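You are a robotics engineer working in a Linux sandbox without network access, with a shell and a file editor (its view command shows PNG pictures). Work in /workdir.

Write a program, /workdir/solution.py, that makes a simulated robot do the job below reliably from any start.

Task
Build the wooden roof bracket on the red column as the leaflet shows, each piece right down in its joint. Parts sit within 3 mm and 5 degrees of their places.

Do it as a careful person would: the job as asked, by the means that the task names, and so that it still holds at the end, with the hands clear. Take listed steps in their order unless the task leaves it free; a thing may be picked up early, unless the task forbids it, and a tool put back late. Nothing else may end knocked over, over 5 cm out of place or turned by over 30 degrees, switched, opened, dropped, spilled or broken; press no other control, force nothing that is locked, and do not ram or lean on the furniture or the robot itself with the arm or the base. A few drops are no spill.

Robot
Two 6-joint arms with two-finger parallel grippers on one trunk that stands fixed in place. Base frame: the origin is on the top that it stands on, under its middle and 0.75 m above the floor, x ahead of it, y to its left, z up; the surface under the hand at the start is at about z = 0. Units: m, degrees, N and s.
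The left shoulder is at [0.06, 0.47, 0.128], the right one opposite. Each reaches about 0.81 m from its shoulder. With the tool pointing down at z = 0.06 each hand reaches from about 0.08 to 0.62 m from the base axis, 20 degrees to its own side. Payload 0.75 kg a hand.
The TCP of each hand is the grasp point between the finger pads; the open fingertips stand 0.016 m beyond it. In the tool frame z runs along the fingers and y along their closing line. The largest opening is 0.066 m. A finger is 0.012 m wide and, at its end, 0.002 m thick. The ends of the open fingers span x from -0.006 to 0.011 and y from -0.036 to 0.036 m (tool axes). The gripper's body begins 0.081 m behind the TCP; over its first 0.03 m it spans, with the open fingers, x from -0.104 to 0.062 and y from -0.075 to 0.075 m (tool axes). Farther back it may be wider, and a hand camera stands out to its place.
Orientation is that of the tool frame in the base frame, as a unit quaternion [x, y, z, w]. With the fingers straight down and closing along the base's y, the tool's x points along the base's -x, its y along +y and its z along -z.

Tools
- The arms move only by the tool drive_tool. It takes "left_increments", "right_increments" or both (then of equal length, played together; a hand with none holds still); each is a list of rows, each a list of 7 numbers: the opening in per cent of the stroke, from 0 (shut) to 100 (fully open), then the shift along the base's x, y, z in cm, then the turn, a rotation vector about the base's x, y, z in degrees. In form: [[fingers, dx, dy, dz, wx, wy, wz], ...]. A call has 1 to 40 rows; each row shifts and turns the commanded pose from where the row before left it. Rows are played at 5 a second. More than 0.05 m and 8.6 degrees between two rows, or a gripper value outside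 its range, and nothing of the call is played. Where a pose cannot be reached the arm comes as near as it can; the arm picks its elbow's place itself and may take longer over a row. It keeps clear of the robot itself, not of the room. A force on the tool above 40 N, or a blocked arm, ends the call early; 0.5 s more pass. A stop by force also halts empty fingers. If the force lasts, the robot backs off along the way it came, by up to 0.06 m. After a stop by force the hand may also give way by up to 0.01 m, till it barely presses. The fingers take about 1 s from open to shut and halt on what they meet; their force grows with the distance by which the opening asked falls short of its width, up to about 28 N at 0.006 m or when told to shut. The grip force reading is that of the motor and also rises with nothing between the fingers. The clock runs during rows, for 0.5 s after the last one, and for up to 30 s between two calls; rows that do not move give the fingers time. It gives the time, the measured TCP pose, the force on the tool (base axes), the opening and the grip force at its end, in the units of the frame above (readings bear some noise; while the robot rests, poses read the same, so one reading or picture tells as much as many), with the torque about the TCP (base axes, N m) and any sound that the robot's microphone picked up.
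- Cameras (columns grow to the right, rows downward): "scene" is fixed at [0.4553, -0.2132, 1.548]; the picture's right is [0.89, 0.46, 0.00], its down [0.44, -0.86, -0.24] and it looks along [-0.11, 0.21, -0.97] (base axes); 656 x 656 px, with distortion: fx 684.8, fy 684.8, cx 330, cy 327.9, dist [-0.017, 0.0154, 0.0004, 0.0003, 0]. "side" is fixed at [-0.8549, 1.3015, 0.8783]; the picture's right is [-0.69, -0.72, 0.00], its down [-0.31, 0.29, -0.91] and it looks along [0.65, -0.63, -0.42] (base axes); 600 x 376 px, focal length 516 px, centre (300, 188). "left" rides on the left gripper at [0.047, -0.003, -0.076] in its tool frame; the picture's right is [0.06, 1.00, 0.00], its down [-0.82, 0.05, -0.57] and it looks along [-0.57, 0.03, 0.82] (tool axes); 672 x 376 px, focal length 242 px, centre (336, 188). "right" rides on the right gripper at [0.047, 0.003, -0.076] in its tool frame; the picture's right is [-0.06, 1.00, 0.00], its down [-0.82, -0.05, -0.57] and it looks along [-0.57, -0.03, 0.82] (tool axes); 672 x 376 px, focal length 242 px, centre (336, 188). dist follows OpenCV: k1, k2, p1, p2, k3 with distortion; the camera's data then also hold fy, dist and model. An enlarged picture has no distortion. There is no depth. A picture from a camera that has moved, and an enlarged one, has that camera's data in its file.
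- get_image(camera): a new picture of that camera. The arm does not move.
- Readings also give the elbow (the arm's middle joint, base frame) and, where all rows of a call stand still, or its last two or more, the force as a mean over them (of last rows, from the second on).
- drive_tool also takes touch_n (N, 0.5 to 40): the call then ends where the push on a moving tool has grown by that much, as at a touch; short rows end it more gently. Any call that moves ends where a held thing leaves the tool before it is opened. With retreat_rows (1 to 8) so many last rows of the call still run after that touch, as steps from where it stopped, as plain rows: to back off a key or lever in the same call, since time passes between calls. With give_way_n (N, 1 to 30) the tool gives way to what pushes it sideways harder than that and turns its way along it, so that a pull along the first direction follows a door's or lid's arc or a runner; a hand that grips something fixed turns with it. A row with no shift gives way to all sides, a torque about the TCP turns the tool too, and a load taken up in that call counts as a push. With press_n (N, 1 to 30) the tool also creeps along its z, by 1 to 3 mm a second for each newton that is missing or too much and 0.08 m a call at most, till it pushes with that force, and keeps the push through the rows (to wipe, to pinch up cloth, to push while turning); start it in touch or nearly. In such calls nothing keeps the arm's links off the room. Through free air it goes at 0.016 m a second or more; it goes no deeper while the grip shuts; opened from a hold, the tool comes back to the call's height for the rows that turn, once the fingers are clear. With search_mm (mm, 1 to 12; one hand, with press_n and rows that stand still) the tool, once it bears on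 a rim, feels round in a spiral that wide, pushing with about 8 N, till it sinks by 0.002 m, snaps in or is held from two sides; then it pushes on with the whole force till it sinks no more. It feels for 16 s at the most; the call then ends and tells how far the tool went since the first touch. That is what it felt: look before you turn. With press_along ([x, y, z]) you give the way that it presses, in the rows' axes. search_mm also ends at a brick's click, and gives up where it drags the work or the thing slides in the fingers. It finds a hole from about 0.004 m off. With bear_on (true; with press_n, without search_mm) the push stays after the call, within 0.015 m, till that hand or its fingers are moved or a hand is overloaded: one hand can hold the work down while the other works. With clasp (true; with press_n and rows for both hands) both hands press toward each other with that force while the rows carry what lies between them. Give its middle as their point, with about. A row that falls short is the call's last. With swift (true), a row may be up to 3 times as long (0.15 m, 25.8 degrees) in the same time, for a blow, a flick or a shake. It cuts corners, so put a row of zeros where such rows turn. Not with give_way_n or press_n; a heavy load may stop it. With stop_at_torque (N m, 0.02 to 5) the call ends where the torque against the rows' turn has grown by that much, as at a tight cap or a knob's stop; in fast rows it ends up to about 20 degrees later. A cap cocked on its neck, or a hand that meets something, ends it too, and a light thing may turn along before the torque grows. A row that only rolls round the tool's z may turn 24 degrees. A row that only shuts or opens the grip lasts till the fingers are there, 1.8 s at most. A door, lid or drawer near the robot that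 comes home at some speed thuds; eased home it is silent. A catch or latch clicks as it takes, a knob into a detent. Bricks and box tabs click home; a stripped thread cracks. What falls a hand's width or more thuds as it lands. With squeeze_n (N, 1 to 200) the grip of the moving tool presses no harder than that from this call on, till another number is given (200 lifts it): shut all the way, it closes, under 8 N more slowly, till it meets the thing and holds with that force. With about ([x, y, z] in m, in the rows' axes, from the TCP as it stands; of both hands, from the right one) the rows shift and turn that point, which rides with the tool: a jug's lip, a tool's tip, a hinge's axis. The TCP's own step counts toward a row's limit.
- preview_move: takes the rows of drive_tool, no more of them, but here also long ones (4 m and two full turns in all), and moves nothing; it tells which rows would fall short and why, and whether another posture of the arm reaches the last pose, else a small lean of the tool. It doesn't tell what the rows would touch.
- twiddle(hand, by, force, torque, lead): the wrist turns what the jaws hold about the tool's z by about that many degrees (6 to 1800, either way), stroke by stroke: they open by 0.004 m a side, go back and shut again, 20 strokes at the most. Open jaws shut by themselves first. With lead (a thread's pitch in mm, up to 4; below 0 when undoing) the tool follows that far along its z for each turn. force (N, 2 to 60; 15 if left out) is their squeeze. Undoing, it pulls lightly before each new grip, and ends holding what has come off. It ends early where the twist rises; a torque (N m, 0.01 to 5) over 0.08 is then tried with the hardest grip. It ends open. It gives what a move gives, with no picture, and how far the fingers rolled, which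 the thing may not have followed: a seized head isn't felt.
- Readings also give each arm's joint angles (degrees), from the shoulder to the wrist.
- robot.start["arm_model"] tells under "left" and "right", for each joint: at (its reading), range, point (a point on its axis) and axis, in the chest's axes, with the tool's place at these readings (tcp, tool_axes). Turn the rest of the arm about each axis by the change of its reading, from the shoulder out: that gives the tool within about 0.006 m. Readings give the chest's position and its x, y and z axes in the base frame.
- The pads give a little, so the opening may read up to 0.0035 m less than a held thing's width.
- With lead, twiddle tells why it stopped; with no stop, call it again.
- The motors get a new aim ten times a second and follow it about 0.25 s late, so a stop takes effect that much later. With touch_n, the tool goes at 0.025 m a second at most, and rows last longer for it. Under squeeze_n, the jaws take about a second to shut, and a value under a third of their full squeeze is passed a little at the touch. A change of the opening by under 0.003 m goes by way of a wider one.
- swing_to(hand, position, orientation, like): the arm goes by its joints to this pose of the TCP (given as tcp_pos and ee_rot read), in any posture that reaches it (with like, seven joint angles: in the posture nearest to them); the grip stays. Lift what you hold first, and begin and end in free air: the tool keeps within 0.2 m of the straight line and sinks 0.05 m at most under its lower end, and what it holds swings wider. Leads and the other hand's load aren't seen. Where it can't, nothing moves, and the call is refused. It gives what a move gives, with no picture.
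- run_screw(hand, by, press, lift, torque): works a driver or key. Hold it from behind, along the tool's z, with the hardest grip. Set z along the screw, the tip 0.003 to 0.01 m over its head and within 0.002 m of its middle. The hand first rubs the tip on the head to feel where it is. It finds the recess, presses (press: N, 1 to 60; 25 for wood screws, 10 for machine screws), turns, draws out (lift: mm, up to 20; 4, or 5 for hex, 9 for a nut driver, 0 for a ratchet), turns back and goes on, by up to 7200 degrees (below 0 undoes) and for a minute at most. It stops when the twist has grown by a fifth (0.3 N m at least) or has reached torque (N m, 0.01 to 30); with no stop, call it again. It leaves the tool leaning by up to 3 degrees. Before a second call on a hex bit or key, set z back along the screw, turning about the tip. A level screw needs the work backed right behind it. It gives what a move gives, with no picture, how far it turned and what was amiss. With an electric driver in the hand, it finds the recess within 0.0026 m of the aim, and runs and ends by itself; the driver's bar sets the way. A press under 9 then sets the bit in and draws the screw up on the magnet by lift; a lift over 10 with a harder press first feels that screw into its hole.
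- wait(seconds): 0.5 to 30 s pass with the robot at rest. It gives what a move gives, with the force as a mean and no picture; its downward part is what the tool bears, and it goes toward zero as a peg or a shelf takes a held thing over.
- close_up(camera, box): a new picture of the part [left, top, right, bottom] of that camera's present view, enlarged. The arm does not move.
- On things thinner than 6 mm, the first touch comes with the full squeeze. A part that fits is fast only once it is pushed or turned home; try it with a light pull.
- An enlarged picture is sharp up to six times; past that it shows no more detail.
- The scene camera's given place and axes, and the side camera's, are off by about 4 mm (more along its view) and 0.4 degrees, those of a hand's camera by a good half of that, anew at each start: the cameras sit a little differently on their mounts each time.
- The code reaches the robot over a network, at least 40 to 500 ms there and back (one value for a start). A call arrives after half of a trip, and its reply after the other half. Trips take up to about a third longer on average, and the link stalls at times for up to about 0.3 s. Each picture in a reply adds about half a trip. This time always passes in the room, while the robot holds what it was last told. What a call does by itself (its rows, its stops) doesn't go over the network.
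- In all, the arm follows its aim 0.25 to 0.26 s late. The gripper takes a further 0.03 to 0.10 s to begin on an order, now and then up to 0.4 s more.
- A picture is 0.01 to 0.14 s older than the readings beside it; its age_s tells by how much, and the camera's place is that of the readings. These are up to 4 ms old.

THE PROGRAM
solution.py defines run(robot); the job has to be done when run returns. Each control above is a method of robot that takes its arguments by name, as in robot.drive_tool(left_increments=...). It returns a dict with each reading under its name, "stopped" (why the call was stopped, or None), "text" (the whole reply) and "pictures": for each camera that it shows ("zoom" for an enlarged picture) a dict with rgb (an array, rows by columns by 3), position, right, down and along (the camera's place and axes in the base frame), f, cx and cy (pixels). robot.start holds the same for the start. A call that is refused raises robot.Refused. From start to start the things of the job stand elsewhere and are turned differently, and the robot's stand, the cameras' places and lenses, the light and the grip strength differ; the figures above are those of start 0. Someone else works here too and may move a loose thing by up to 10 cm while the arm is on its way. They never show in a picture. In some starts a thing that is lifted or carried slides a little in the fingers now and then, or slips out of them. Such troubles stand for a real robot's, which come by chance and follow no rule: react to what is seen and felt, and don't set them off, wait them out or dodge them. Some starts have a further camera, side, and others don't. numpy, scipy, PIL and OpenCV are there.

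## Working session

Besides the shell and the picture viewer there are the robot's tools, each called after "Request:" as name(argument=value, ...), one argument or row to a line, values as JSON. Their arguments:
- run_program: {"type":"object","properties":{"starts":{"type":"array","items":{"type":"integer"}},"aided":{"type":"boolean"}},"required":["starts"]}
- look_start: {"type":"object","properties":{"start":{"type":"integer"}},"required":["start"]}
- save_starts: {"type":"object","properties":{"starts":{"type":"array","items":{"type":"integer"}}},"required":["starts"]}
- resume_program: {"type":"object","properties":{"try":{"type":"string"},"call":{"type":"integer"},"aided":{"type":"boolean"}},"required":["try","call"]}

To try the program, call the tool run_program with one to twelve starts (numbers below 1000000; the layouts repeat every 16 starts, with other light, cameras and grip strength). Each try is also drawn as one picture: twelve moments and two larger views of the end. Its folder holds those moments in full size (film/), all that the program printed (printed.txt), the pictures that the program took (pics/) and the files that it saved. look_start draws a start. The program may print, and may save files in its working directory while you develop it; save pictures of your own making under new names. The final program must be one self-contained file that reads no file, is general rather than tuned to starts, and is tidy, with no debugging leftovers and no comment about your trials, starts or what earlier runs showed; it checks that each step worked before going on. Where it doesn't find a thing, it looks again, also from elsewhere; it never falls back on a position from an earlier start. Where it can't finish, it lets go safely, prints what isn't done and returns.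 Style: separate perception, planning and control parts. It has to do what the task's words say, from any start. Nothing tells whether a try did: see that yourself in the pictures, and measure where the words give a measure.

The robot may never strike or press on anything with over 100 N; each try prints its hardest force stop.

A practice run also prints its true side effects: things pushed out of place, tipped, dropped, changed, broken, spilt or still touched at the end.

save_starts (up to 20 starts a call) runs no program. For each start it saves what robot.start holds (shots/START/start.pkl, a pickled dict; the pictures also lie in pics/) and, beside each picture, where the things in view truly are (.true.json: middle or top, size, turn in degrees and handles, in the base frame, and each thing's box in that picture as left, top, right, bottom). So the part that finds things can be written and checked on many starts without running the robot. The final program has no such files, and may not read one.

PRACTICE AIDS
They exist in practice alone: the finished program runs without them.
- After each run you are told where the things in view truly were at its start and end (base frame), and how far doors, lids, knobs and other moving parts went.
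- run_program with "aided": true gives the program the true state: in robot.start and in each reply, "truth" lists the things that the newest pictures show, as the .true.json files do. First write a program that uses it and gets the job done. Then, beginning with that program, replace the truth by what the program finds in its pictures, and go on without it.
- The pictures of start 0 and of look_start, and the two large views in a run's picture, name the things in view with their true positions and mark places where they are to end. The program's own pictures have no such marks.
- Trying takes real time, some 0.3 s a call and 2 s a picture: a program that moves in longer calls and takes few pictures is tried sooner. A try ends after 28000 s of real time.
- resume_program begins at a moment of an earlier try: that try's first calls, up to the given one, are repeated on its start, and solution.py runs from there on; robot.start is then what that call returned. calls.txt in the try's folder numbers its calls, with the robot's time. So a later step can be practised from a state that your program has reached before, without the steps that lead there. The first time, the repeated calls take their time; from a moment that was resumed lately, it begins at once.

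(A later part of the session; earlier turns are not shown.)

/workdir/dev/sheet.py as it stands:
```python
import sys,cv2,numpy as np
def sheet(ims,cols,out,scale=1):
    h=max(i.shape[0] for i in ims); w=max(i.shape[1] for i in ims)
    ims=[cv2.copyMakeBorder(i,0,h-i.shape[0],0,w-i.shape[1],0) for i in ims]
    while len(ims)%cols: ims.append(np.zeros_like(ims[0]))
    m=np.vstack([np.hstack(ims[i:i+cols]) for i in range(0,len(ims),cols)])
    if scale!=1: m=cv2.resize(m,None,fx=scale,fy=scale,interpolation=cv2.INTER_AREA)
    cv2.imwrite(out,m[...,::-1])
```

View /tmp/a.png

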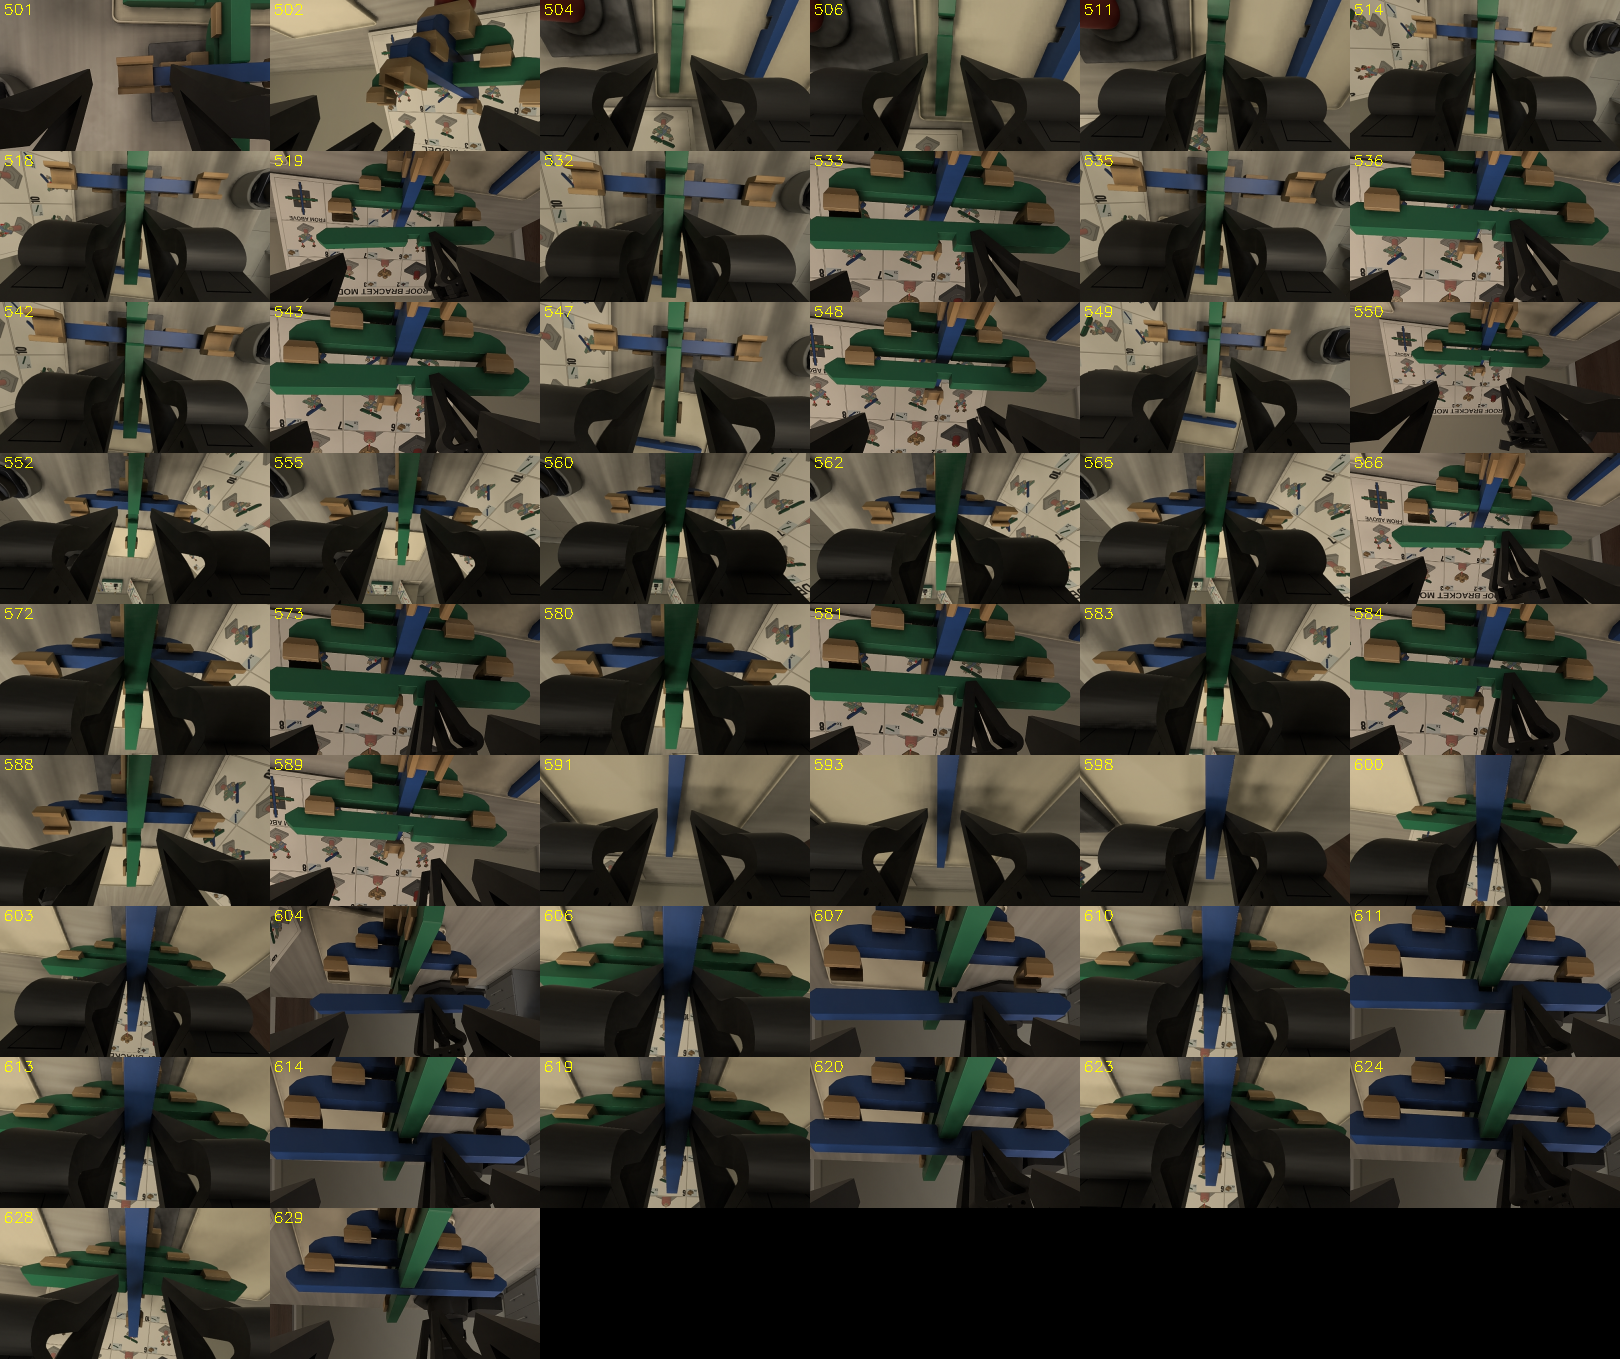

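View /tmp/b.png

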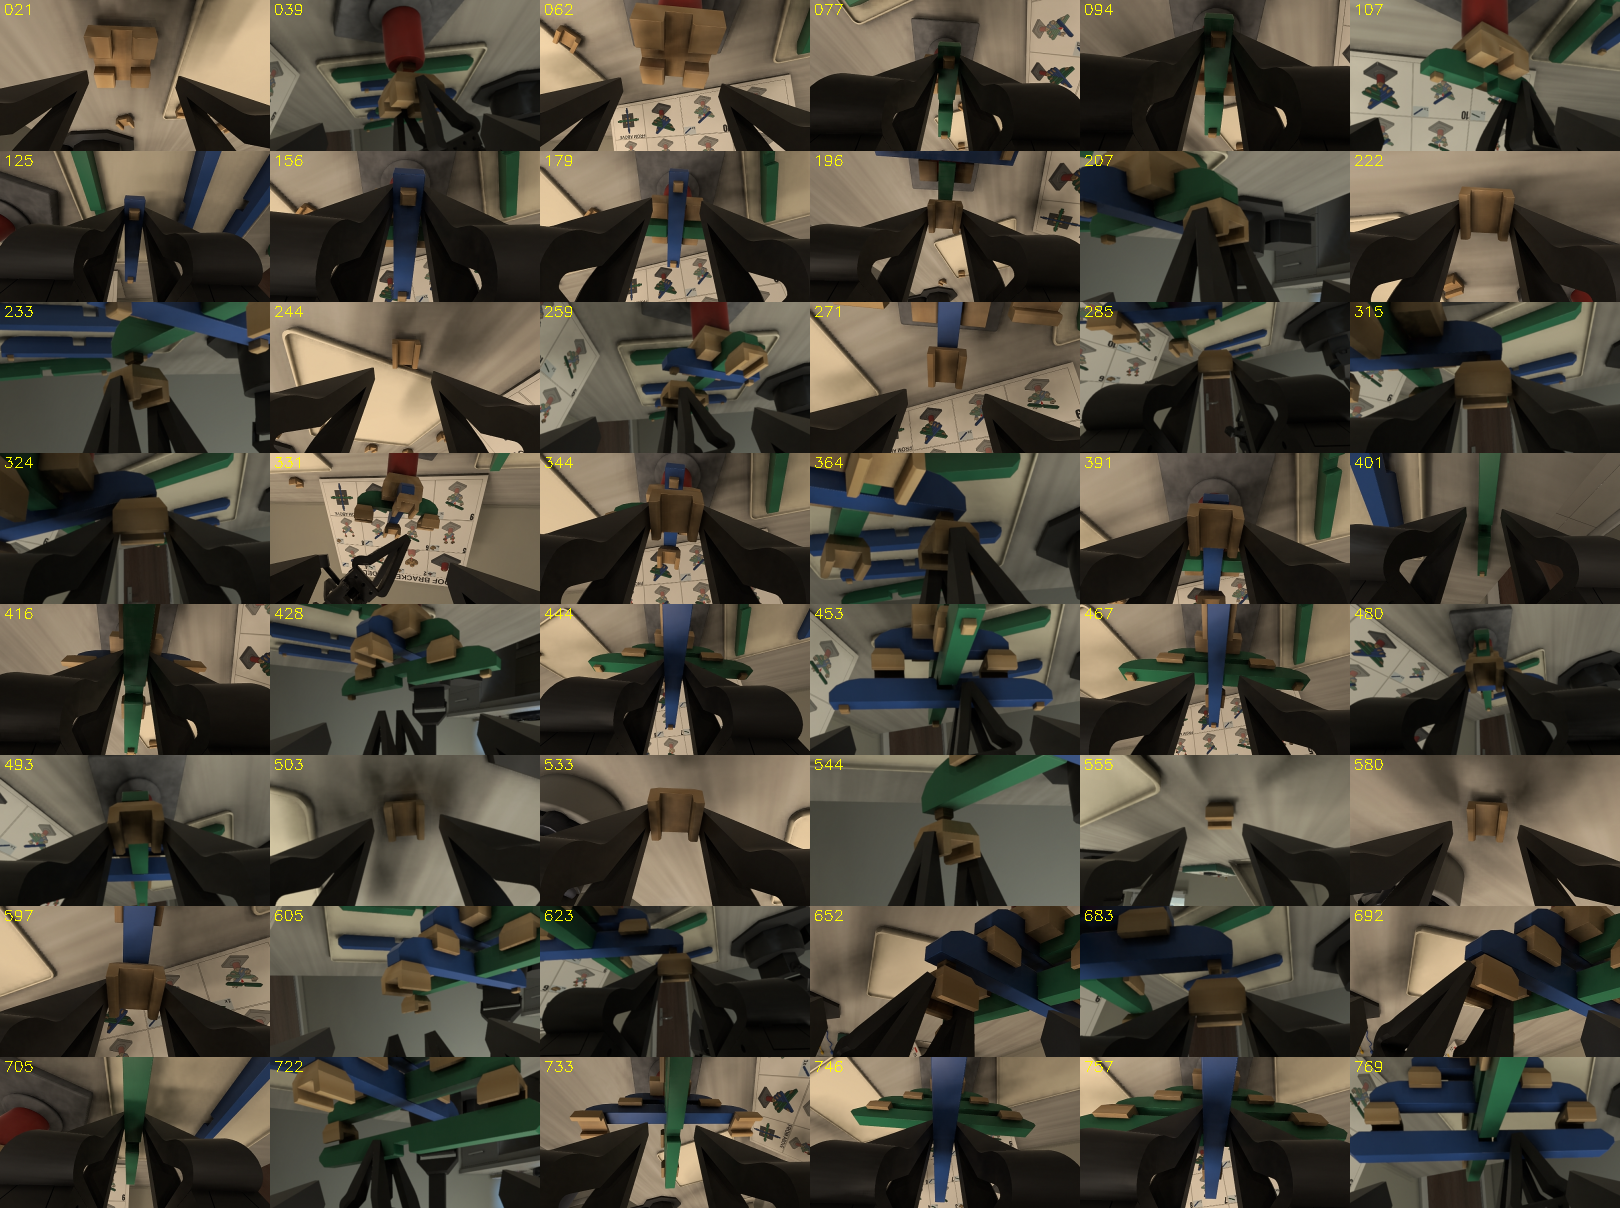

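```bash
cd /workdir && ls runs/041_start1039/pics | grep png | awk -F_ '$1>=322 && $1<=345' | tr '\n' ' '; python3 - <<'EOF'
import sys,cv2,glob; sys.path.insert(0,'/workdir/dev')
from sheet import sheet
fs=['041_start1037/pics/548','041_start1037/pics/589']
fs+=[f[len('/workdir/runs/'):-9] for f in sorted(glob.glob('/workdir/runs/041_start1039/pics/*_zoom.png')) if 325<=int(f.split('/')[-1][:3])<=337][:6]
ims=[]
for f in fs:
    im=cv2.imread('/workdir/runs/'+f+'_zoom.png')[...,::-1].copy(); cv2.putText(im,f,(3,14),0,.5,(255,255,0),1); ims.append(im)
sheet(ims,2,'/tmp/a.png')
EOF
```

```text
324_zoom.png 325_zoom.png 328_zoom.png 329_zoom.png 330_zoom.png 331_zoom.png 334_zoom.png 337_zoom.png 341_zoom.png 343_zoom.png 344_zoom.png 345_zoom.png 
```

View /tmp/a.png

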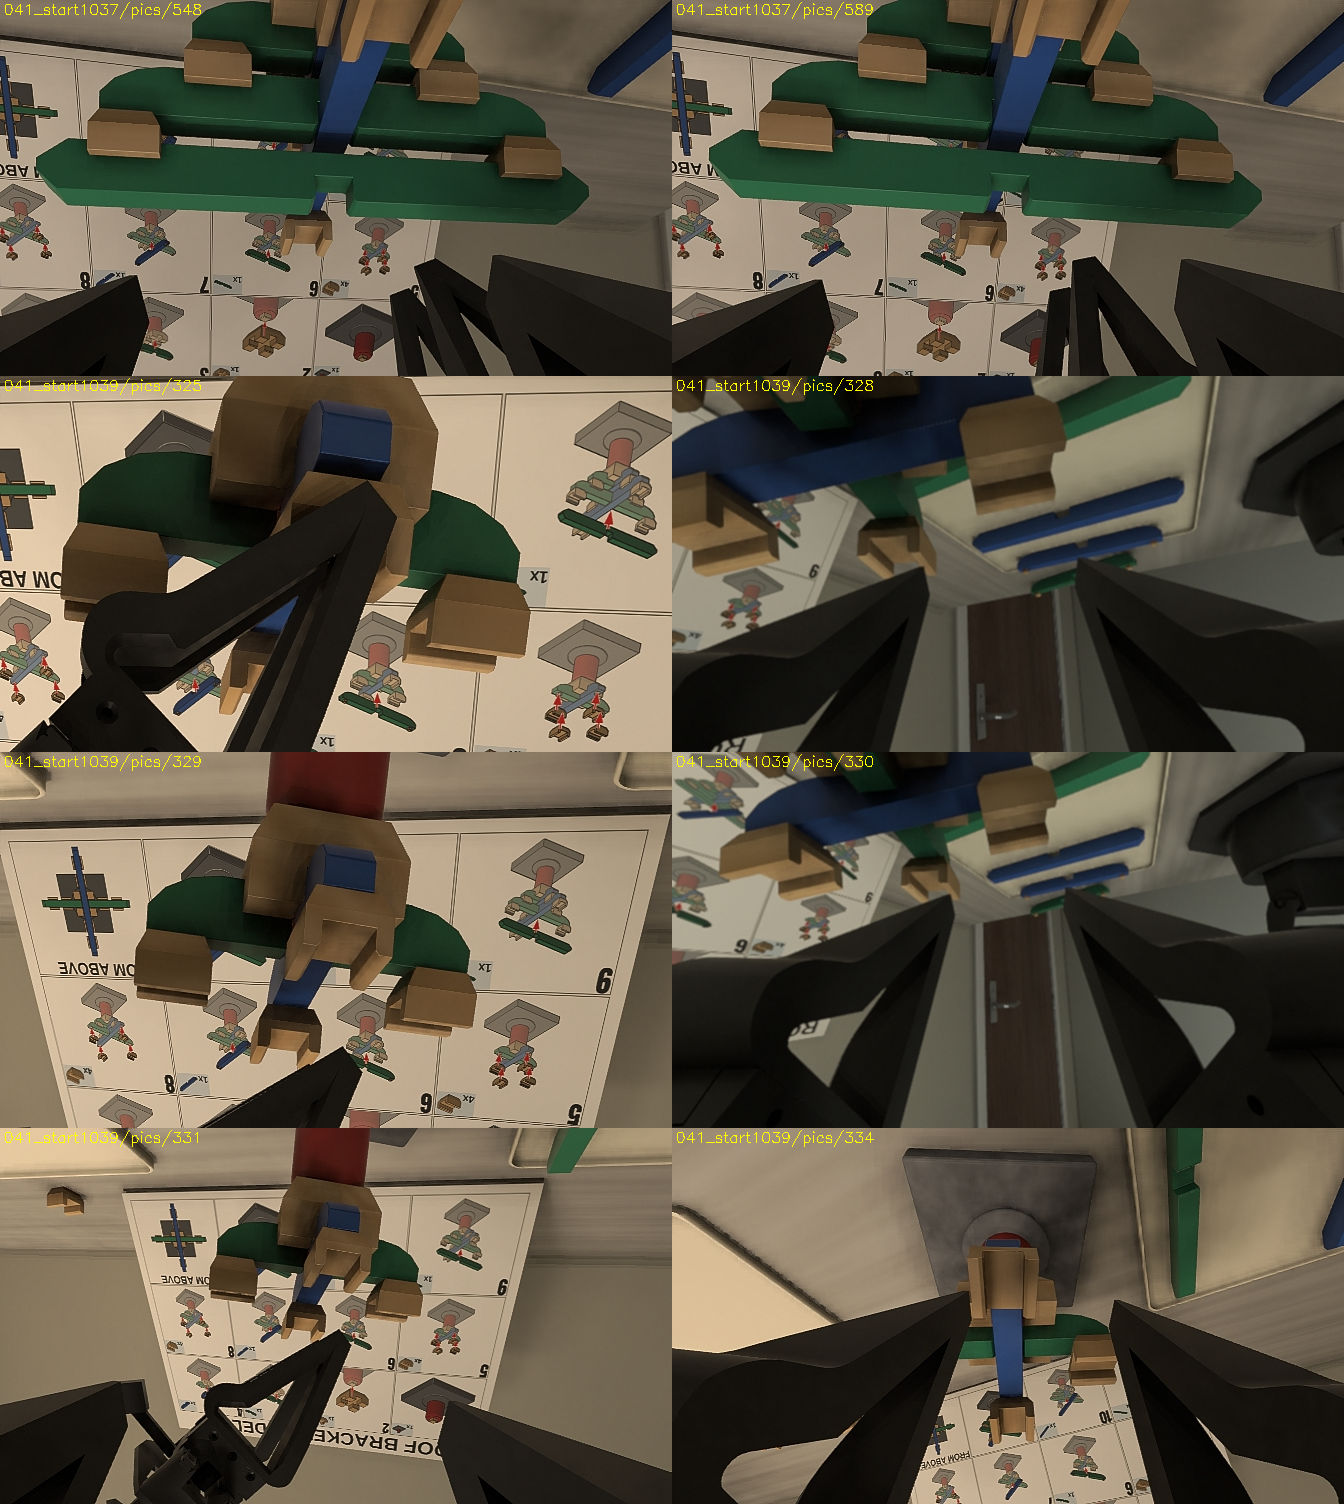

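Request:
run_program(
  starts=[2000,2001,2005,2006,2007,2009,2003,2011,2014,2015,2008,2013],
  aided=false,
)

```text
start 2000: the program ran to its end; ended at 728 s after 601 calls; force stops 0; side effects: none; picture: runs/042_start2000/film.png
truly, at the start (base frame, m): model column middle [0.341, 0.118, 0.047], turned -89.0 degrees; large block middle [0.597, -0.267, 0.017], turned -62.0 degrees; short green arm middle [0.337, 0.46, 0.018], turned 171.0 degrees; short blue arm middle [0.463, 0.146, 0.014], turned 93.0 degrees; small block middle [0.446, -0.214, 0.014], turned -179.0 degrees; small block middle [0.175, -0.175, 0.01], turned -100.0 degrees; small block middle [0.24, -0.269, 0.014], turned 109.0 degrees; small block middle [0.275, -0.002, 0.01], turned -119.0 degrees; long green arm middle [0.338, 0.36, 0.018], turned -1.0 degrees; long blue arm middle [0.411, 0.62, 0.014], turned 179.0 degrees; small block middle [0.065, -0.271, 0.01], turned -74.0 degrees; small block middle [0.362, -0.116, 0.014], turned 115.0 degrees; small block middle [0.166, 0.131, 0.01], turned 30.0 degrees; small block middle [0.324, -0.384, 0.01], turned -44.0 degrees; green beam middle [0.336, 0.268, 0.015], turned -1.0 degrees; blue beam middle [0.339, 0.406, 0.015], turned -1.0 degrees
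truly, at the end (base frame, m): model column middle [0.341, 0.118, 0.047], turned -89.0 degrees; large block middle [0.341, 0.118, 0.102], turned 1.0 degrees; short green arm middle [0.341, 0.117, 0.12], turned 91.0 degrees; short blue arm middle [0.341, 0.117, 0.12], turned -179.0 degrees; small block middle [0.43, 0.118, 0.172], turned 0.0 degrees; small block middle [0.291, 0.117, 0.138], turned 0.0 degrees; small block middle [0.252, 0.117, 0.172], turned -180.0 degrees; small block middle [0.342, 0.067, 0.138], turned -90.0 degrees; long green arm middle [0.341, 0.117, 0.154], turned -90.0 degrees; long blue arm middle [0.341, 0.117, 0.154], turned -180.0 degrees; small block middle [0.341, 0.206, 0.172], turned -90.0 degrees; small block middle [0.392, 0.118, 0.138], turned -180.0 degrees; small block middle [0.341, 0.169, 0.138], turned 90.0 degrees; small block middle [0.342, 0.028, 0.172], turned 90.0 degrees; green beam middle [0.341, 0.117, 0.185], turned -90.0 degrees; blue beam middle [0.341, 0.117, 0.185], turned 0.0 degrees
Setback: the short green arm is not where it was.
The bracket is built.

start 2001: the program ran to its end; ended at 749 s after 617 calls; force stops 0; side effects: none; picture: runs/042_start2001/film.png
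truly, at the start (base frame, m): model column middle [0.293, 0.042, 0.047], turned -156.0 degrees; large block middle [0.338, -0.24, 0.021], turned 130.0 degrees; short green arm middle [0.278, 0.408, 0.018], turned 1.0 degrees; short blue arm middle [0.281, 0.27, 0.018], turned 1.0 degrees; small block middle [0.352, -0.316, 0.014], turned 149.0 degrees; small block middle [0.248, -0.42, 0.01], turned 19.0 degrees; small block middle [0.335, 0.156, 0.01], turned 176.0 degrees; small block middle [0.488, -0.275, 0.01], turned 173.0 degrees; long green arm middle [0.28, 0.316, 0.018], turned 1.0 degrees; long blue arm middle [0.356, 0.571, 0.014], turned 171.0 degrees; small block middle [0.168, 0.017, 0.01], turned -50.0 degrees; small block middle [0.476, -0.389, 0.01], turned 179.0 degrees; small block middle [0.045, -0.305, 0.01], turned -102.0 degrees; small block middle [0.094, -0.189, 0.01], turned 172.0 degrees; green beam middle [0.282, 0.224, 0.015], turned 1.0 degrees; blue beam middle [0.287, 0.361, 0.015], turned 1.0 degrees
truly, at the end (base frame, m): model column middle [0.293, 0.042, 0.047], turned -156.0 degrees; large block middle [0.293, 0.042, 0.102], turned 114.0 degrees; short green arm middle [0.292, 0.043, 0.12], turned -66.0 degrees; short blue arm middle [0.292, 0.042, 0.12], turned 24.0 degrees; small block middle [0.339, 0.063, 0.138], turned -156.0 degrees; small block middle [0.245, 0.022, 0.138], turned 24.0 degrees; small block middle [0.374, 0.079, 0.172], turned -156.0 degrees; small block middle [0.256, 0.124, 0.172], turned -66.0 degrees; long green arm middle [0.292, 0.043, 0.154], turned -66.0 degrees; long blue arm middle [0.293, 0.043, 0.154], turned -156.0 degrees; small block middle [0.313, -0.004, 0.138], turned -66.0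 degrees; small block middle [0.211, 0.008, 0.172], turned -156.0 degrees; small block middle [0.328, -0.038, 0.172], turned -66.0 degrees; small block middle [0.272, 0.089, 0.138], turned 114.0 degrees; green beam middle [0.293, 0.043, 0.185], turned 114.0 degrees; blue beam middle [0.293, 0.043, 0.185], turned 24.0 degrees
Setback: there is no room for the fingers beside the long green arm.
The bracket is built.

start 2005: the program ran to its end; ended at 941 s after 685 calls; force stops 0; side effects: none; picture: runs/042_start2005/film.png
truly, at the start (base frame, m): model column middle [0.342, -0.007, 0.047], turned -87.0 degrees; large block middle [0.142, -0.091, 0.017], turned -147.0 degrees; short green arm middle [0.423, 0.265, 0.018], turned 161.0 degrees; short blue arm middle [0.289, 0.116, 0.014], turned -167.0 degrees; small block middle [0.336, -0.307, 0.014], turned 61.0 degrees; small block middle [0.126, -0.176, 0.01], turned 45.0 degrees; small block middle [0.547, -0.352, 0.01], turned 56.0 degrees; small block middle [0.516, -0.27, 0.01], turned 9.0 degrees; long green arm middle [0.375, 0.521, 0.014], turned -178.0 degrees; long blue arm middle [0.355, 0.41, 0.018], turned 0.0 degrees; small block middle [0.357, -0.12, 0.01], turned 109.0 degrees; small block middle [0.318, -0.225, 0.014], turned 135.0 degrees; small block middle [0.205, -0.419, 0.01], turned -175.0 degrees; small block middle [0.456, -0.024, 0.01], turned -146.0 degrees; green beam middle [0.165, 0.211, 0.011], turned -79.0 degrees; blue beam middle [0.361, 0.358, 0.015], turned 172.0 degrees
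truly, at the end (base frame, m): model column middle [0.342, -0.007, 0.047], turned -87.0 degrees; large block middle [0.342, -0.006, 0.102], turned -89.0 degrees; short green arm middle [0.342, -0.006, 0.12], turned 91.0 degrees; short blue arm middle [0.342, -0.006, 0.12], turned -179.0 degrees; small block middle [0.393, -0.005, 0.138], turned 1.0 degrees; small block middle [0.291, -0.007, 0.138], turned 1.0 degrees; small block middle [0.34, 0.083, 0.172], turned 91.0 degrees; small block middle [0.431, -0.005, 0.172], turned 1.0 degrees; long green arm middle [0.342, -0.007, 0.154], turned 91.0 degrees; long blue arm middle [0.342, -0.006, 0.154], turned 1.0 degrees; small block middle [0.343, -0.057, 0.138], turned 91.0 degrees; small block middle [0.341, 0.045, 0.138], turned 91.0 degrees; small block middle [0.253, -0.009, 0.172], turned 1.0 degrees; small block middle [0.344, -0.096, 0.172], turned -89.0 degrees; green beam middle [0.342, -0.007, 0.185], turned -89.0 degrees; blue beam middle [0.342, -0.007, 0.185], turned -179.0 degrees
Setback: the short blue arm is not where it was.
Setback: the left hand finds no way.
Setback: the long green arm has slipped out.
Setback: the right arm was stopped: out of reach.
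The bracket is built.

start 2006: the program ran to its end; ended at 952 s after 647 calls; force stops 0; side effects: none; picture: runs/042_start2006/film.png
truly, at the start (base frame, m): model column middle [0.305, -0.022, 0.047], turned 19.0 degrees; large block middle [0.282, -0.348, 0.021], turned 3.0 degrees; short green arm middle [0.288, 0.105, 0.014], turned 172.0 degrees; short blue arm middle [0.355, 0.226, 0.018], turned 0.0 degrees; small block middle [0.375, -0.335, 0.014], turned -50.0 degrees; small block middle [0.186, -0.068, 0.01], turned 176.0 degrees; small block middle [0.24, -0.233, 0.014], turned 100.0 degrees; small block middle [0.181, -0.282, 0.01], turned -175.0 degrees; long green arm middle [0.428, 0.017, 0.014], turned -100.0 degrees; long blue arm middle [0.357, 0.502, 0.014], turned -31.0 degrees; small block middle [0.327, -0.477, 0.01], turned -7.0 degrees; small block middle [0.091, -0.126, 0.01], turned -43.0 degrees; small block middle [0.209, -0.495, 0.01], turned 128.0 degrees; small block middle [0.6, -0.315, 0.01], turned 7.0 degrees; green beam middle [0.355, 0.18, 0.015], turned 0.0 degrees; blue beam middle [0.345, 0.357, 0.015], turned -176.0 degrees
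truly, at the end (base frame, m): model column middle [0.305, -0.022, 0.047], turned 19.0 degrees; large block middle [0.305, -0.022, 0.102], turned 18.0 degrees; short green arm middle [0.305, -0.022, 0.12], turned 108.0 degrees; short blue arm middle [0.305, -0.022, 0.12], turned 18.0 degrees; small block middle [0.333, -0.106, 0.172], turned 108.0 degrees; small block middle [0.321, -0.07, 0.138], turned -72.0 degrees; small block middle [0.29, 0.026, 0.138], turned 108.0 degrees; small block middle [0.257, -0.037, 0.138], turned -162.0 degrees; long green arm middle [0.305, -0.021, 0.154], turned -72.0 degrees; long blue arm middle [0.305, -0.021, 0.154], turned 18.0 degrees; small block middle [0.221, -0.049, 0.172], turned 18.0 degrees; small block middle [0.353, -0.006, 0.138], turned -162.0 degrees; small block middle [0.39, 0.006, 0.172], turned 18.0 degrees; small block middle [0.277, 0.064, 0.172], turned 108.0 degrees; green beam middle [0.305, -0.021, 0.185], turned -72.0 degrees; blue beam middle [0.305, -0.022, 0.185], turned 18.0 degrees
Setback: the small block is not where it was.
Setback: the small block lies on another face than it seemed to.
The bracket is built.

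start 2007: the program ran to its end; ended at 785 s after 570 calls; force stops 0; side effects: none; picture: runs/042_start2007/film.png
truly, at the start (base frame, m): model column middle [0.242, 0.166, 0.047], turned -63.0 degrees; large block middle [0.23, -0.082, 0.021], turned 173.0 degrees; short green arm middle [0.305, 0.514, 0.018], turned 0.0 degrees; short blue arm middle [0.305, 0.376, 0.018], turned 0.0 degrees; small block middle [0.11, -0.054, 0.01], turned -116.0 degrees; small block middle [0.121, -0.13, 0.01], turned 154.0 degrees; small block middle [0.338, -0.067, 0.014], turned -15.0 degrees; small block middle [0.136, 0.025, 0.01], turned -134.0 degrees; long green arm middle [0.289, 0.415, 0.018], turned -1.0 degrees; long blue arm middle [0.179, 0.682, 0.014], turned -167.0 degrees; small block middle [0.221, 0.032, 0.01], turned -24.0 degrees; small block middle [0.328, -0.335, 0.01], turned -112.0 degrees; small block middle [0.288, -0.242, 0.014], turned 134.0 degrees; small block middle [0.196, -0.189, 0.014], turned 102.0 degrees; green beam middle [0.305, 0.33, 0.015], turned 0.0 degrees; blue beam middle [0.305, 0.468, 0.015], turned 0.0 degrees
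truly, at the end (base frame, m): model column middle [0.242, 0.166, 0.047], turned -63.0 degrees; large block middle [0.242, 0.166, 0.102], turned -153.0 degrees; short green arm middle [0.242, 0.166, 0.12], turned -63.0 degrees; short blue arm middle [0.242, 0.166, 0.12], turned 27.0 degrees; small block middle [0.288, 0.189, 0.138], turned 27.0 degrees; small block middle [0.283, 0.088, 0.172], turned 117.0 degrees; small block middle [0.197, 0.143, 0.138], turned -153.0 degrees; small block middle [0.219, 0.211, 0.138], turned -63.0 degrees; long green arm middle [0.242, 0.166, 0.154], turned -63.0 degrees; long blue arm middle [0.243, 0.166, 0.154], turned -153.0 degrees; small block middle [0.266, 0.121, 0.138], turned -63.0 degrees; small block middle [0.202, 0.245, 0.172], turned -63.0 degrees; small block middle [0.163, 0.125, 0.172], turned -153.0 degrees; small block middle [0.322, 0.207, 0.172], turned -153.0 degrees; green beam middle [0.242, 0.166, 0.185], turned -63.0 degrees; blue beam middle [0.242, 0.166, 0.185], turned 27.0 degrees
Setback: the small block is not where it was.
The bracket is built.

start 2009: the program ran to its end; ended at 818 s after 557 calls; force stops 0; side effects: none; picture: runs/042_start2009/film.png
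truly, at the start (base frame, m): model column middle [0.309, 0.064, 0.047], turned -97.0 degrees; large block middle [0.417, -0.14, 0.021], turned 29.0 degrees; short green arm middle [0.372, 0.441, 0.018], turned 176.0 degrees; short blue arm middle [0.377, 0.349, 0.018], turned 180.0 degrees; small block middle [0.425, -0.045, 0.01], turned -44.0 degrees; small block middle [0.488, -0.296, 0.01], turned 107.0 degrees; small block middle [0.423, -0.276, 0.014], turned 158.0 degrees; small block middle [0.183, 0.001, 0.01], turned -40.0 degrees; long green arm middle [0.372, 0.179, 0.014], turned 173.0 degrees; long blue arm middle [0.326, 0.493, 0.018], turned 0.0 degrees; small block middle [0.421, 0.067, 0.01], turned -139.0 degrees; small block middle [0.08, -0.112, 0.01], turned -131.0 degrees; small block middle [0.181, 0.145, 0.01], turned 150.0 degrees; small block middle [0.168, 0.078, 0.01], turned 87.0 degrees; green beam middle [0.325, 0.263, 0.015], turned 0.0 degrees; blue beam middle [0.246, 0.61, 0.011], turned 159.0 degrees
truly, at the end (base frame, m): model column middle [0.309, 0.064, 0.047], turned -97.0 degrees; large block middle [0.309, 0.065, 0.102], turned 83.0 degrees; short green arm middle [0.309, 0.065, 0.12], turned 83.0 degrees; short blue arm middle [0.309, 0.065, 0.12], turned 173.0 degrees; small block middle [0.221, 0.076, 0.172], turned -7.0 degrees; small block middle [0.397, 0.054, 0.172], turned -7.0 degrees; small block middle [0.32, 0.154, 0.172], turned -97.0 degrees; small block middle [0.359, 0.059, 0.138], turned -7.0 degrees; long green arm middle [0.309, 0.065, 0.154], turned -97.0 degrees; long blue arm middle [0.309, 0.065, 0.154], turned -7.0 degrees; small block middle [0.303, 0.014, 0.138], turned -97.0 degrees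; small block middle [0.299, -0.023, 0.172], turned -97.0 degrees; small block middle [0.315, 0.115, 0.138], turned 83.0 degrees; small block middle [0.258, 0.071, 0.138], turned -7.0 degrees; green beam middle [0.309, 0.065, 0.185], turned -97.0 degrees; blue beam middle [0.309, 0.065, 0.185], turned 173.0 degrees
The bracket is built.

start 2003: the program ran to its end; ended at 819 s after 559 calls; force stops 0; side effects: none; picture: runs/042_start2003/film.png
truly, at the start (base frame, m): model column middle [0.193, -0.005, 0.047], turned 2.0 degrees; large block middle [0.084, -0.277, 0.017], turned 52.0 degrees; short green arm middle [0.296, 0.309, 0.018], turned -3.0 degrees; short blue arm middle [0.219, 0.181, 0.018], turned -13.0 degrees; small block middle [0.34, -0.035, 0.01], turned -6.0 degrees; small block middle [0.542, -0.303, 0.01], turned 20.0 degrees; small block middle [0.414, -0.049, 0.01], turned -7.0 degrees; small block middle [0.353, -0.429, 0.014], turned 24.0 degrees; long green arm middle [0.291, 0.217, 0.018], turned -3.0 degrees; long blue arm middle [0.298, 0.355, 0.018], turned -3.0 degrees; small block middle [0.175, -0.551, 0.01], turned -150.0 degrees; small block middle [0.097, -0.132, 0.01], turned -57.0 degrees; small block middle [0.197, -0.148, 0.01], turned -95.0 degrees; small block middle [0.328, -0.087, 0.01], turned 88.0 degrees; green beam middle [0.286, 0.125, 0.015], turned -3.0 degrees; blue beam middle [0.293, 0.263, 0.015], turned -3.0 degrees
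truly, at the end (base frame, m): model column middle [0.193, -0.005, 0.047], turned 2.0 degrees; large block middle [0.193, -0.005, 0.102], turned 92.0 degrees; short green arm middle [0.193, -0.004, 0.12], turned -88.0 degrees; short blue arm middle [0.194, -0.005, 0.12], turned -178.0 degrees; small block middle [0.244, -0.003, 0.138], turned 2.0 degrees; small block middle [0.282, -0.002, 0.172], turned 2.0 degrees; small block middle [0.189, 0.084, 0.172], turned -88.0 degrees; small block middle [0.196, -0.094, 0.172], turned 92.0 degrees; long green arm middle [0.193, -0.005, 0.154], turned -88.0 degrees; long blue arm middle [0.193, -0.005, 0.154], turned 2.0 degrees; small block middle [0.104, -0.008, 0.172], turned -178.0 degrees; small block middle [0.195, -0.055, 0.138], turned -88.0 degrees; small block middle [0.191, 0.046, 0.138], turned -88.0 degrees; small block middle [0.143, -0.007, 0.138], turned 2.0 degrees; green beam middle [0.192, -0.005, 0.185], turned -88.0 degrees; blue beam middle [0.192, -0.005, 0.185], turned 2.0 degrees
Setback: the small block is not where it was.
The bracket is built.

start 2011: the program ran to its end; ended at 904 s after 587 calls; force stops 0; side effects: none; picture: runs/042_start2011/film.png
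truly, at the start (base frame, m): model column middle [0.326, 0.2, 0.047], turned -89.0 degrees; large block middle [0.46, 0.188, 0.017], turned 37.0 degrees; short green arm middle [0.284, 0.618, 0.018], turned -25.0 degrees; short blue arm middle [0.39, 0.442, 0.018], turned -4.0 degrees; small block middle [0.345, -0.161, 0.014], turned -14.0 degrees; small block middle [0.163, -0.021, 0.01], turned 95.0 degrees; small block middle [0.131, -0.279, 0.01], turned 126.0 degrees; small block middle [0.257, -0.28, 0.01], turned -180.0 degrees; long green arm middle [0.325, 0.483, 0.018], turned 2.0 degrees; long blue arm middle [0.31, 0.725, 0.014], turned -165.0 degrees; small block middle [0.369, -0.316, 0.01], turned 110.0 degrees; small block middle [0.646, -0.104, 0.01], turned 40.0 degrees; small block middle [0.202, 0.179, 0.01], turned -94.0 degrees; small block middle [0.361, 0.102, 0.01], turned -179.0 degrees; green beam middle [0.248, 0.314, 0.011], turned -180.0 degrees; blue beam middle [0.323, 0.529, 0.015], turned 2.0 degrees
truly, at the end (base frame, m): model column middle [0.326, 0.2, 0.047], turned -89.0 degrees; large block middle [0.326, 0.2, 0.102], turned 91.0 degrees; short green arm middle [0.326, 0.2, 0.12], turned 91.0 degrees; short blue arm middle [0.326, 0.2, 0.12], turned 1.0 degrees; small block middle [0.275, 0.199, 0.138], turned 1.0 degrees; small block middle [0.376, 0.201, 0.138], turned -179.0 degrees; small block middle [0.414, 0.201, 0.172], turned -179.0 degrees; small block middle [0.324, 0.288, 0.172], turned -89.0 degrees; long green arm middle [0.326, 0.2, 0.154], turned -89.0 degrees; long blue arm middle [0.326, 0.2, 0.154], turned -179.0 degrees; small block middle [0.327, 0.11, 0.172], turned -89.0 degrees; small block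 middle [0.237, 0.198, 0.172], turned -179.0 degrees; small block middle [0.327, 0.149, 0.138], turned -89.0 degrees; small block middle [0.325, 0.251, 0.138], turned -89.0 degrees; green beam middle [0.326, 0.199, 0.185], turned 91.0 degrees; blue beam middle [0.325, 0.2, 0.185], turned 1.0 degrees
Setback: the large block is not where it was.
The bracket is built.

start 2014: the program ran to its end; ended at 889 s after 605 calls; force stops 0; side effects: none; picture: runs/042_start2014/film.png
truly, at the start (base frame, m): model column middle [0.21, 0.039, 0.047], turned -156.0 degrees; large block middle [0.365, -0.341, 0.021], turned 10.0 degrees; short green arm middle [0.282, 0.514, 0.014], turned -6.0 degrees; short blue arm middle [0.297, 0.225, 0.018], turned 1.0 degrees; small block middle [0.416, -0.09, 0.01], turned -75.0 degrees; small block middle [0.126, -0.287, 0.01], turned 74.0 degrees; small block middle [0.247, -0.114, 0.01], turned -7.0 degrees; small block middle [0.257, -0.465, 0.01], turned 81.0 degrees; long green arm middle [0.297, 0.271, 0.018], turned 1.0 degrees; long blue arm middle [0.295, 0.409, 0.018], turned 1.0 degrees; small block middle [0.151, -0.368, 0.01], turned -33.0 degrees; small block middle [0.073, -0.122, 0.01], turned -144.0 degrees; small block middle [0.171, -0.1, 0.01], turned 175.0 degrees; small block middle [0.317, -0.479, 0.01], turned 8.0 degrees; green beam middle [0.298, 0.179, 0.015], turned 1.0 degrees; blue beam middle [0.296, 0.317, 0.015], turned 1.0 degrees
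truly, at the end (base frame, m): model column middle [0.21, 0.039, 0.047], turned -156.0 degrees; large block middle [0.211, 0.039, 0.102], turned 113.0 degrees; short green arm middle [0.211, 0.039, 0.12], turned -67.0 degrees; short blue arm middle [0.211, 0.039, 0.12], turned -157.0 degrees; small block middle [0.176, 0.12, 0.172], turned -67.0 degrees; small block middle [0.247, -0.043, 0.172], turned 113.0 degrees; small block middle [0.19, 0.086, 0.138], turned -66.0 degrees; small block middle [0.292, 0.074, 0.172], turned -157.0 degrees; long green arm middle [0.211, 0.038, 0.154], turned -67.0 degrees; long blue arm middle [0.211, 0.039, 0.154], turned -157.0 degrees; small block middle [0.129, 0.004, 0.172], turned -157.0 degrees; small block middle [0.257, 0.059, 0.138], turned -157.0 degrees; small block middle [0.231, -0.007, 0.138], turned -66.0 degrees; small block middle [0.164, 0.019, 0.138], turned 23.0 degrees; green beam middle [0.211, 0.039, 0.185], turned -67.0 degrees; blue beam middle [0.211, 0.039, 0.185], turned 23.0 degrees
Setback: the fingers do not get down beside the small block.
Setback: the fingers do not get down beside the small block.
Setback: the left arm was stopped: stopped in row 10 (left hand): the held thing left the tool; the commanded pose is now the measured one.
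The bracket is built.

start 2015: the program ran to its end; ended at 884 s after 599 calls; force stops 0; side effects: none; picture: runs/042_start2015/film.png
truly, at the start (base frame, m): model column middle [0.343, 0.135, 0.047], turned -25.0 degrees; large block middle [0.157, -0.165, 0.017], turned 86.0 degrees; short green arm middle [0.357, 0.462, 0.018], turned -172.0 degrees; short blue arm middle [0.365, 0.327, 0.018], turned 173.0 degrees; small block middle [0.492, -0.369, 0.01], turned 157.0 degrees; small block middle [0.197, 0.017, 0.01], turned -9.0 degrees; small block middle [0.369, -0.364, 0.01], turned 76.0 degrees; small block middle [0.334, -0.045, 0.01], turned -69.0 degrees; long green arm middle [0.384, 0.617, 0.014], turned -164.0 degrees; long blue arm middle [0.347, 0.508, 0.018], turned -1.0 degrees; small block middle [0.255, -0.274, 0.014], turned -13.0 degrees; small block middle [0.148, -0.317, 0.01], turned -71.0 degrees; small block middle [0.526, -0.222, 0.01], turned 101.0 degrees; small block middle [0.18, 0.116, 0.01], turned 62.0 degrees; green beam middle [0.344, 0.278, 0.015], turned -1.0 degrees; blue beam middle [0.346, 0.416, 0.015], turned -1.0 degrees
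truly, at the end (base frame, m): model column middle [0.343, 0.135, 0.047], turned -25.0 degrees; large block middle [0.343, 0.135, 0.102], turned 154.0 degrees; short green arm middle [0.343, 0.135, 0.12], turned 64.0 degrees; short blue arm middle [0.343, 0.135, 0.12], turned 154.0 degrees; small block middle [0.297, 0.158, 0.138], turned 154.0 degrees; small block middle [0.366, 0.181, 0.138], turned -116.0 degrees; small block middle [0.382, 0.215, 0.172], turned 64.0 degrees; small block middle [0.388, 0.112, 0.138], turned -26.0 degrees; long green arm middle [0.343, 0.135, 0.154], turned 64.0 degrees; long blue arm middle [0.343, 0.135, 0.154], turned -26.0 degrees; small block middle [0.304, 0.055, 0.172], turned 64.0 degrees; small block middle [0.263, 0.175, 0.172], turned 154.0 degrees; small block middle [0.423, 0.096, 0.172], turned 154.0 degrees; small block middle [0.321, 0.089, 0.138], turned 64.0 degrees; green beam middle [0.343, 0.135, 0.185], turned -116.0 degrees; blue beam middle [0.343, 0.136, 0.185], turned -26.0 degrees
Setback: the small block is not where it was.
The bracket is built.

start 2008: the program ran to its end; ended at 1079 s after 747 calls; force stops 1, the hardest at 48 N; side effects: none; picture: runs/042_start2008/film.png
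truly, at the start (base frame, m): model column middle [0.327, 0.171, 0.047], turned -51.0 degrees; large block middle [0.319, -0.129, 0.021], turned -89.0 degrees; short green arm middle [0.353, 0.548, 0.018], turned 147.0 degrees; short blue arm middle [0.305, 0.376, 0.018], turned 0.0 degrees; small block middle [0.298, -0.34, 0.01], turned 4.0 degrees; small block middle [0.338, 0.037, 0.01], turned -88.0 degrees; small block middle [0.219, -0.052, 0.014], turned -137.0 degrees; small block middle [0.385, -0.311, 0.01], turned 117.0 degrees; long green arm middle [0.305, 0.422, 0.018], turned 0.0 degrees; long blue arm middle [0.305, 0.677, 0.014], turned -166.0 degrees; small block middle [0.047, -0.083, 0.01], turned 156.0 degrees; small block middle [0.248, -0.244, 0.014], turned 88.0 degrees; small block middle [0.09, -0.277, 0.01], turned -31.0 degrees; small block middle [0.017, 0.089, 0.01], turned -13.0 degrees; green beam middle [0.305, 0.33, 0.015], turned 0.0 degrees; blue beam middle [0.305, 0.468, 0.015], turned 0.0 degrees
truly, at the end (base frame, m): model column middle [0.327, 0.171, 0.047], turned -51.0 degrees; large block middle [0.327, 0.171, 0.102], turned -52.0 degrees; short green arm middle [0.327, 0.171, 0.12], turned 129.0 degrees; short blue arm middle [0.327, 0.171, 0.12], turned 38.0 degrees; small block middle [0.383, 0.102, 0.172], turned -51.0 degrees; small block middle [0.359, 0.132, 0.138], turned -51.0 degrees; small block middle [0.295, 0.211, 0.138], turned -51.0 degrees; small block middle [0.287, 0.139, 0.138], turned 38.0 degrees; long green arm middle [0.327, 0.171, 0.154], turned -51.0 degrees; long blue arm middle [0.327, 0.171, 0.154], turned 38.0 degrees; small block middle [0.367, 0.203, 0.138], turned -142.0 degrees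; small block middle [0.258, 0.116, 0.172], turned 38.0 degrees; small block middle [0.271, 0.241, 0.172], turned -51.0 degrees; small block middle [0.397, 0.226, 0.172], turned -142.0 degrees; green beam middle [0.328, 0.171, 0.185], turned 129.0 degrees; blue beam middle [0.328, 0.171, 0.185], turned 38.0 degrees
Setback: the large block is not where it was.
Setback: the left arm was stopped: stopped in row 8 (left hand): the held thing left the tool; the commanded pose is now the measured one.
Setback: the left hand finds no way.
Setback: the blue beam has slipped out.
Setback: the left arm was stopped: stopped in row 6 (left hand): the force on the tool passed its limit at 48 N (the readings are from after the stop); the commanded pose is now the measured one.
Setback: the blue beam is not where it was.
The bracket is built.

start 2013: the program ran to its end; ended at 1177 s after 718 calls; force stops 0; side effects: none; picture: runs/042_start2013/film.png
truly, at the start (base frame, m): model column middle [0.325, 0.038, 0.047], turned 4.0 degrees; large block middle [0.164, -0.257, 0.017], turned -110.0 degrees; short green arm middle [0.314, 0.402, 0.018], turned 18.0 degrees; short blue arm middle [0.338, 0.212, 0.018], turned -2.0 degrees; small block middle [0.403, -0.106, 0.01], turned 53.0 degrees; small block middle [0.377, -0.472, 0.01], turned 10.0 degrees; small block middle [0.511, -0.27, 0.01], turned 106.0 degrees; small block middle [0.073, -0.325, 0.01], turned -157.0 degrees; long green arm middle [0.339, 0.258, 0.018], turned -2.0 degrees; long blue arm middle [0.425, 0.514, 0.014], turned -27.0 degrees; small block middle [0.436, -0.463, 0.01], turned -96.0 degrees; small block middle [0.334, -0.085, 0.01], turned -29.0 degrees; small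 block middle [0.275, -0.382, 0.014], turned 93.0 degrees; small block middle [0.11, -0.139, 0.01], turned 66.0 degrees; green beam middle [0.336, 0.166, 0.015], turned -2.0 degrees; blue beam middle [0.34, 0.304, 0.015], turned -2.0 degrees
truly, at the end (base frame, m): model column middle [0.324, 0.039, 0.047], turned 3.0 degrees; large block middle [0.324, 0.039, 0.102], turned -86.0 degrees; short green arm middle [0.324, 0.039, 0.12], turned -86.0 degrees; short blue arm middle [0.324, 0.039, 0.12], turned 4.0 degrees; small block middle [0.327, -0.012, 0.138], turned 94.0 degrees; small block middle [0.329, -0.05, 0.172], turned 93.0 degrees; small block middle [0.413, 0.044, 0.172], turned 3.0 degrees; small block middle [0.235, 0.033, 0.172], turned 3.0 degrees; long green arm middle [0.324, 0.039, 0.154], turned -87.0 degrees; long blue arm middle [0.324, 0.039, 0.154], turned 3.0 degrees; small block middle [0.319, 0.128, 0.172], turned 93.0 degrees; small block middle [0.321, 0.09, 0.138], turned -86.0 degrees; small block middle [0.273, 0.036, 0.138], turned 3.0 degrees; small block middle [0.375, 0.042, 0.138], turned -177.0 degrees; green beam middle [0.324, 0.038, 0.185], turned 93.0 degrees; blue beam middle [0.324, 0.038, 0.185], turned 3.0 degrees
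Setback: the small block is not where it was.
Setback: the small block is not down in its joint.
The bracket is built.
```

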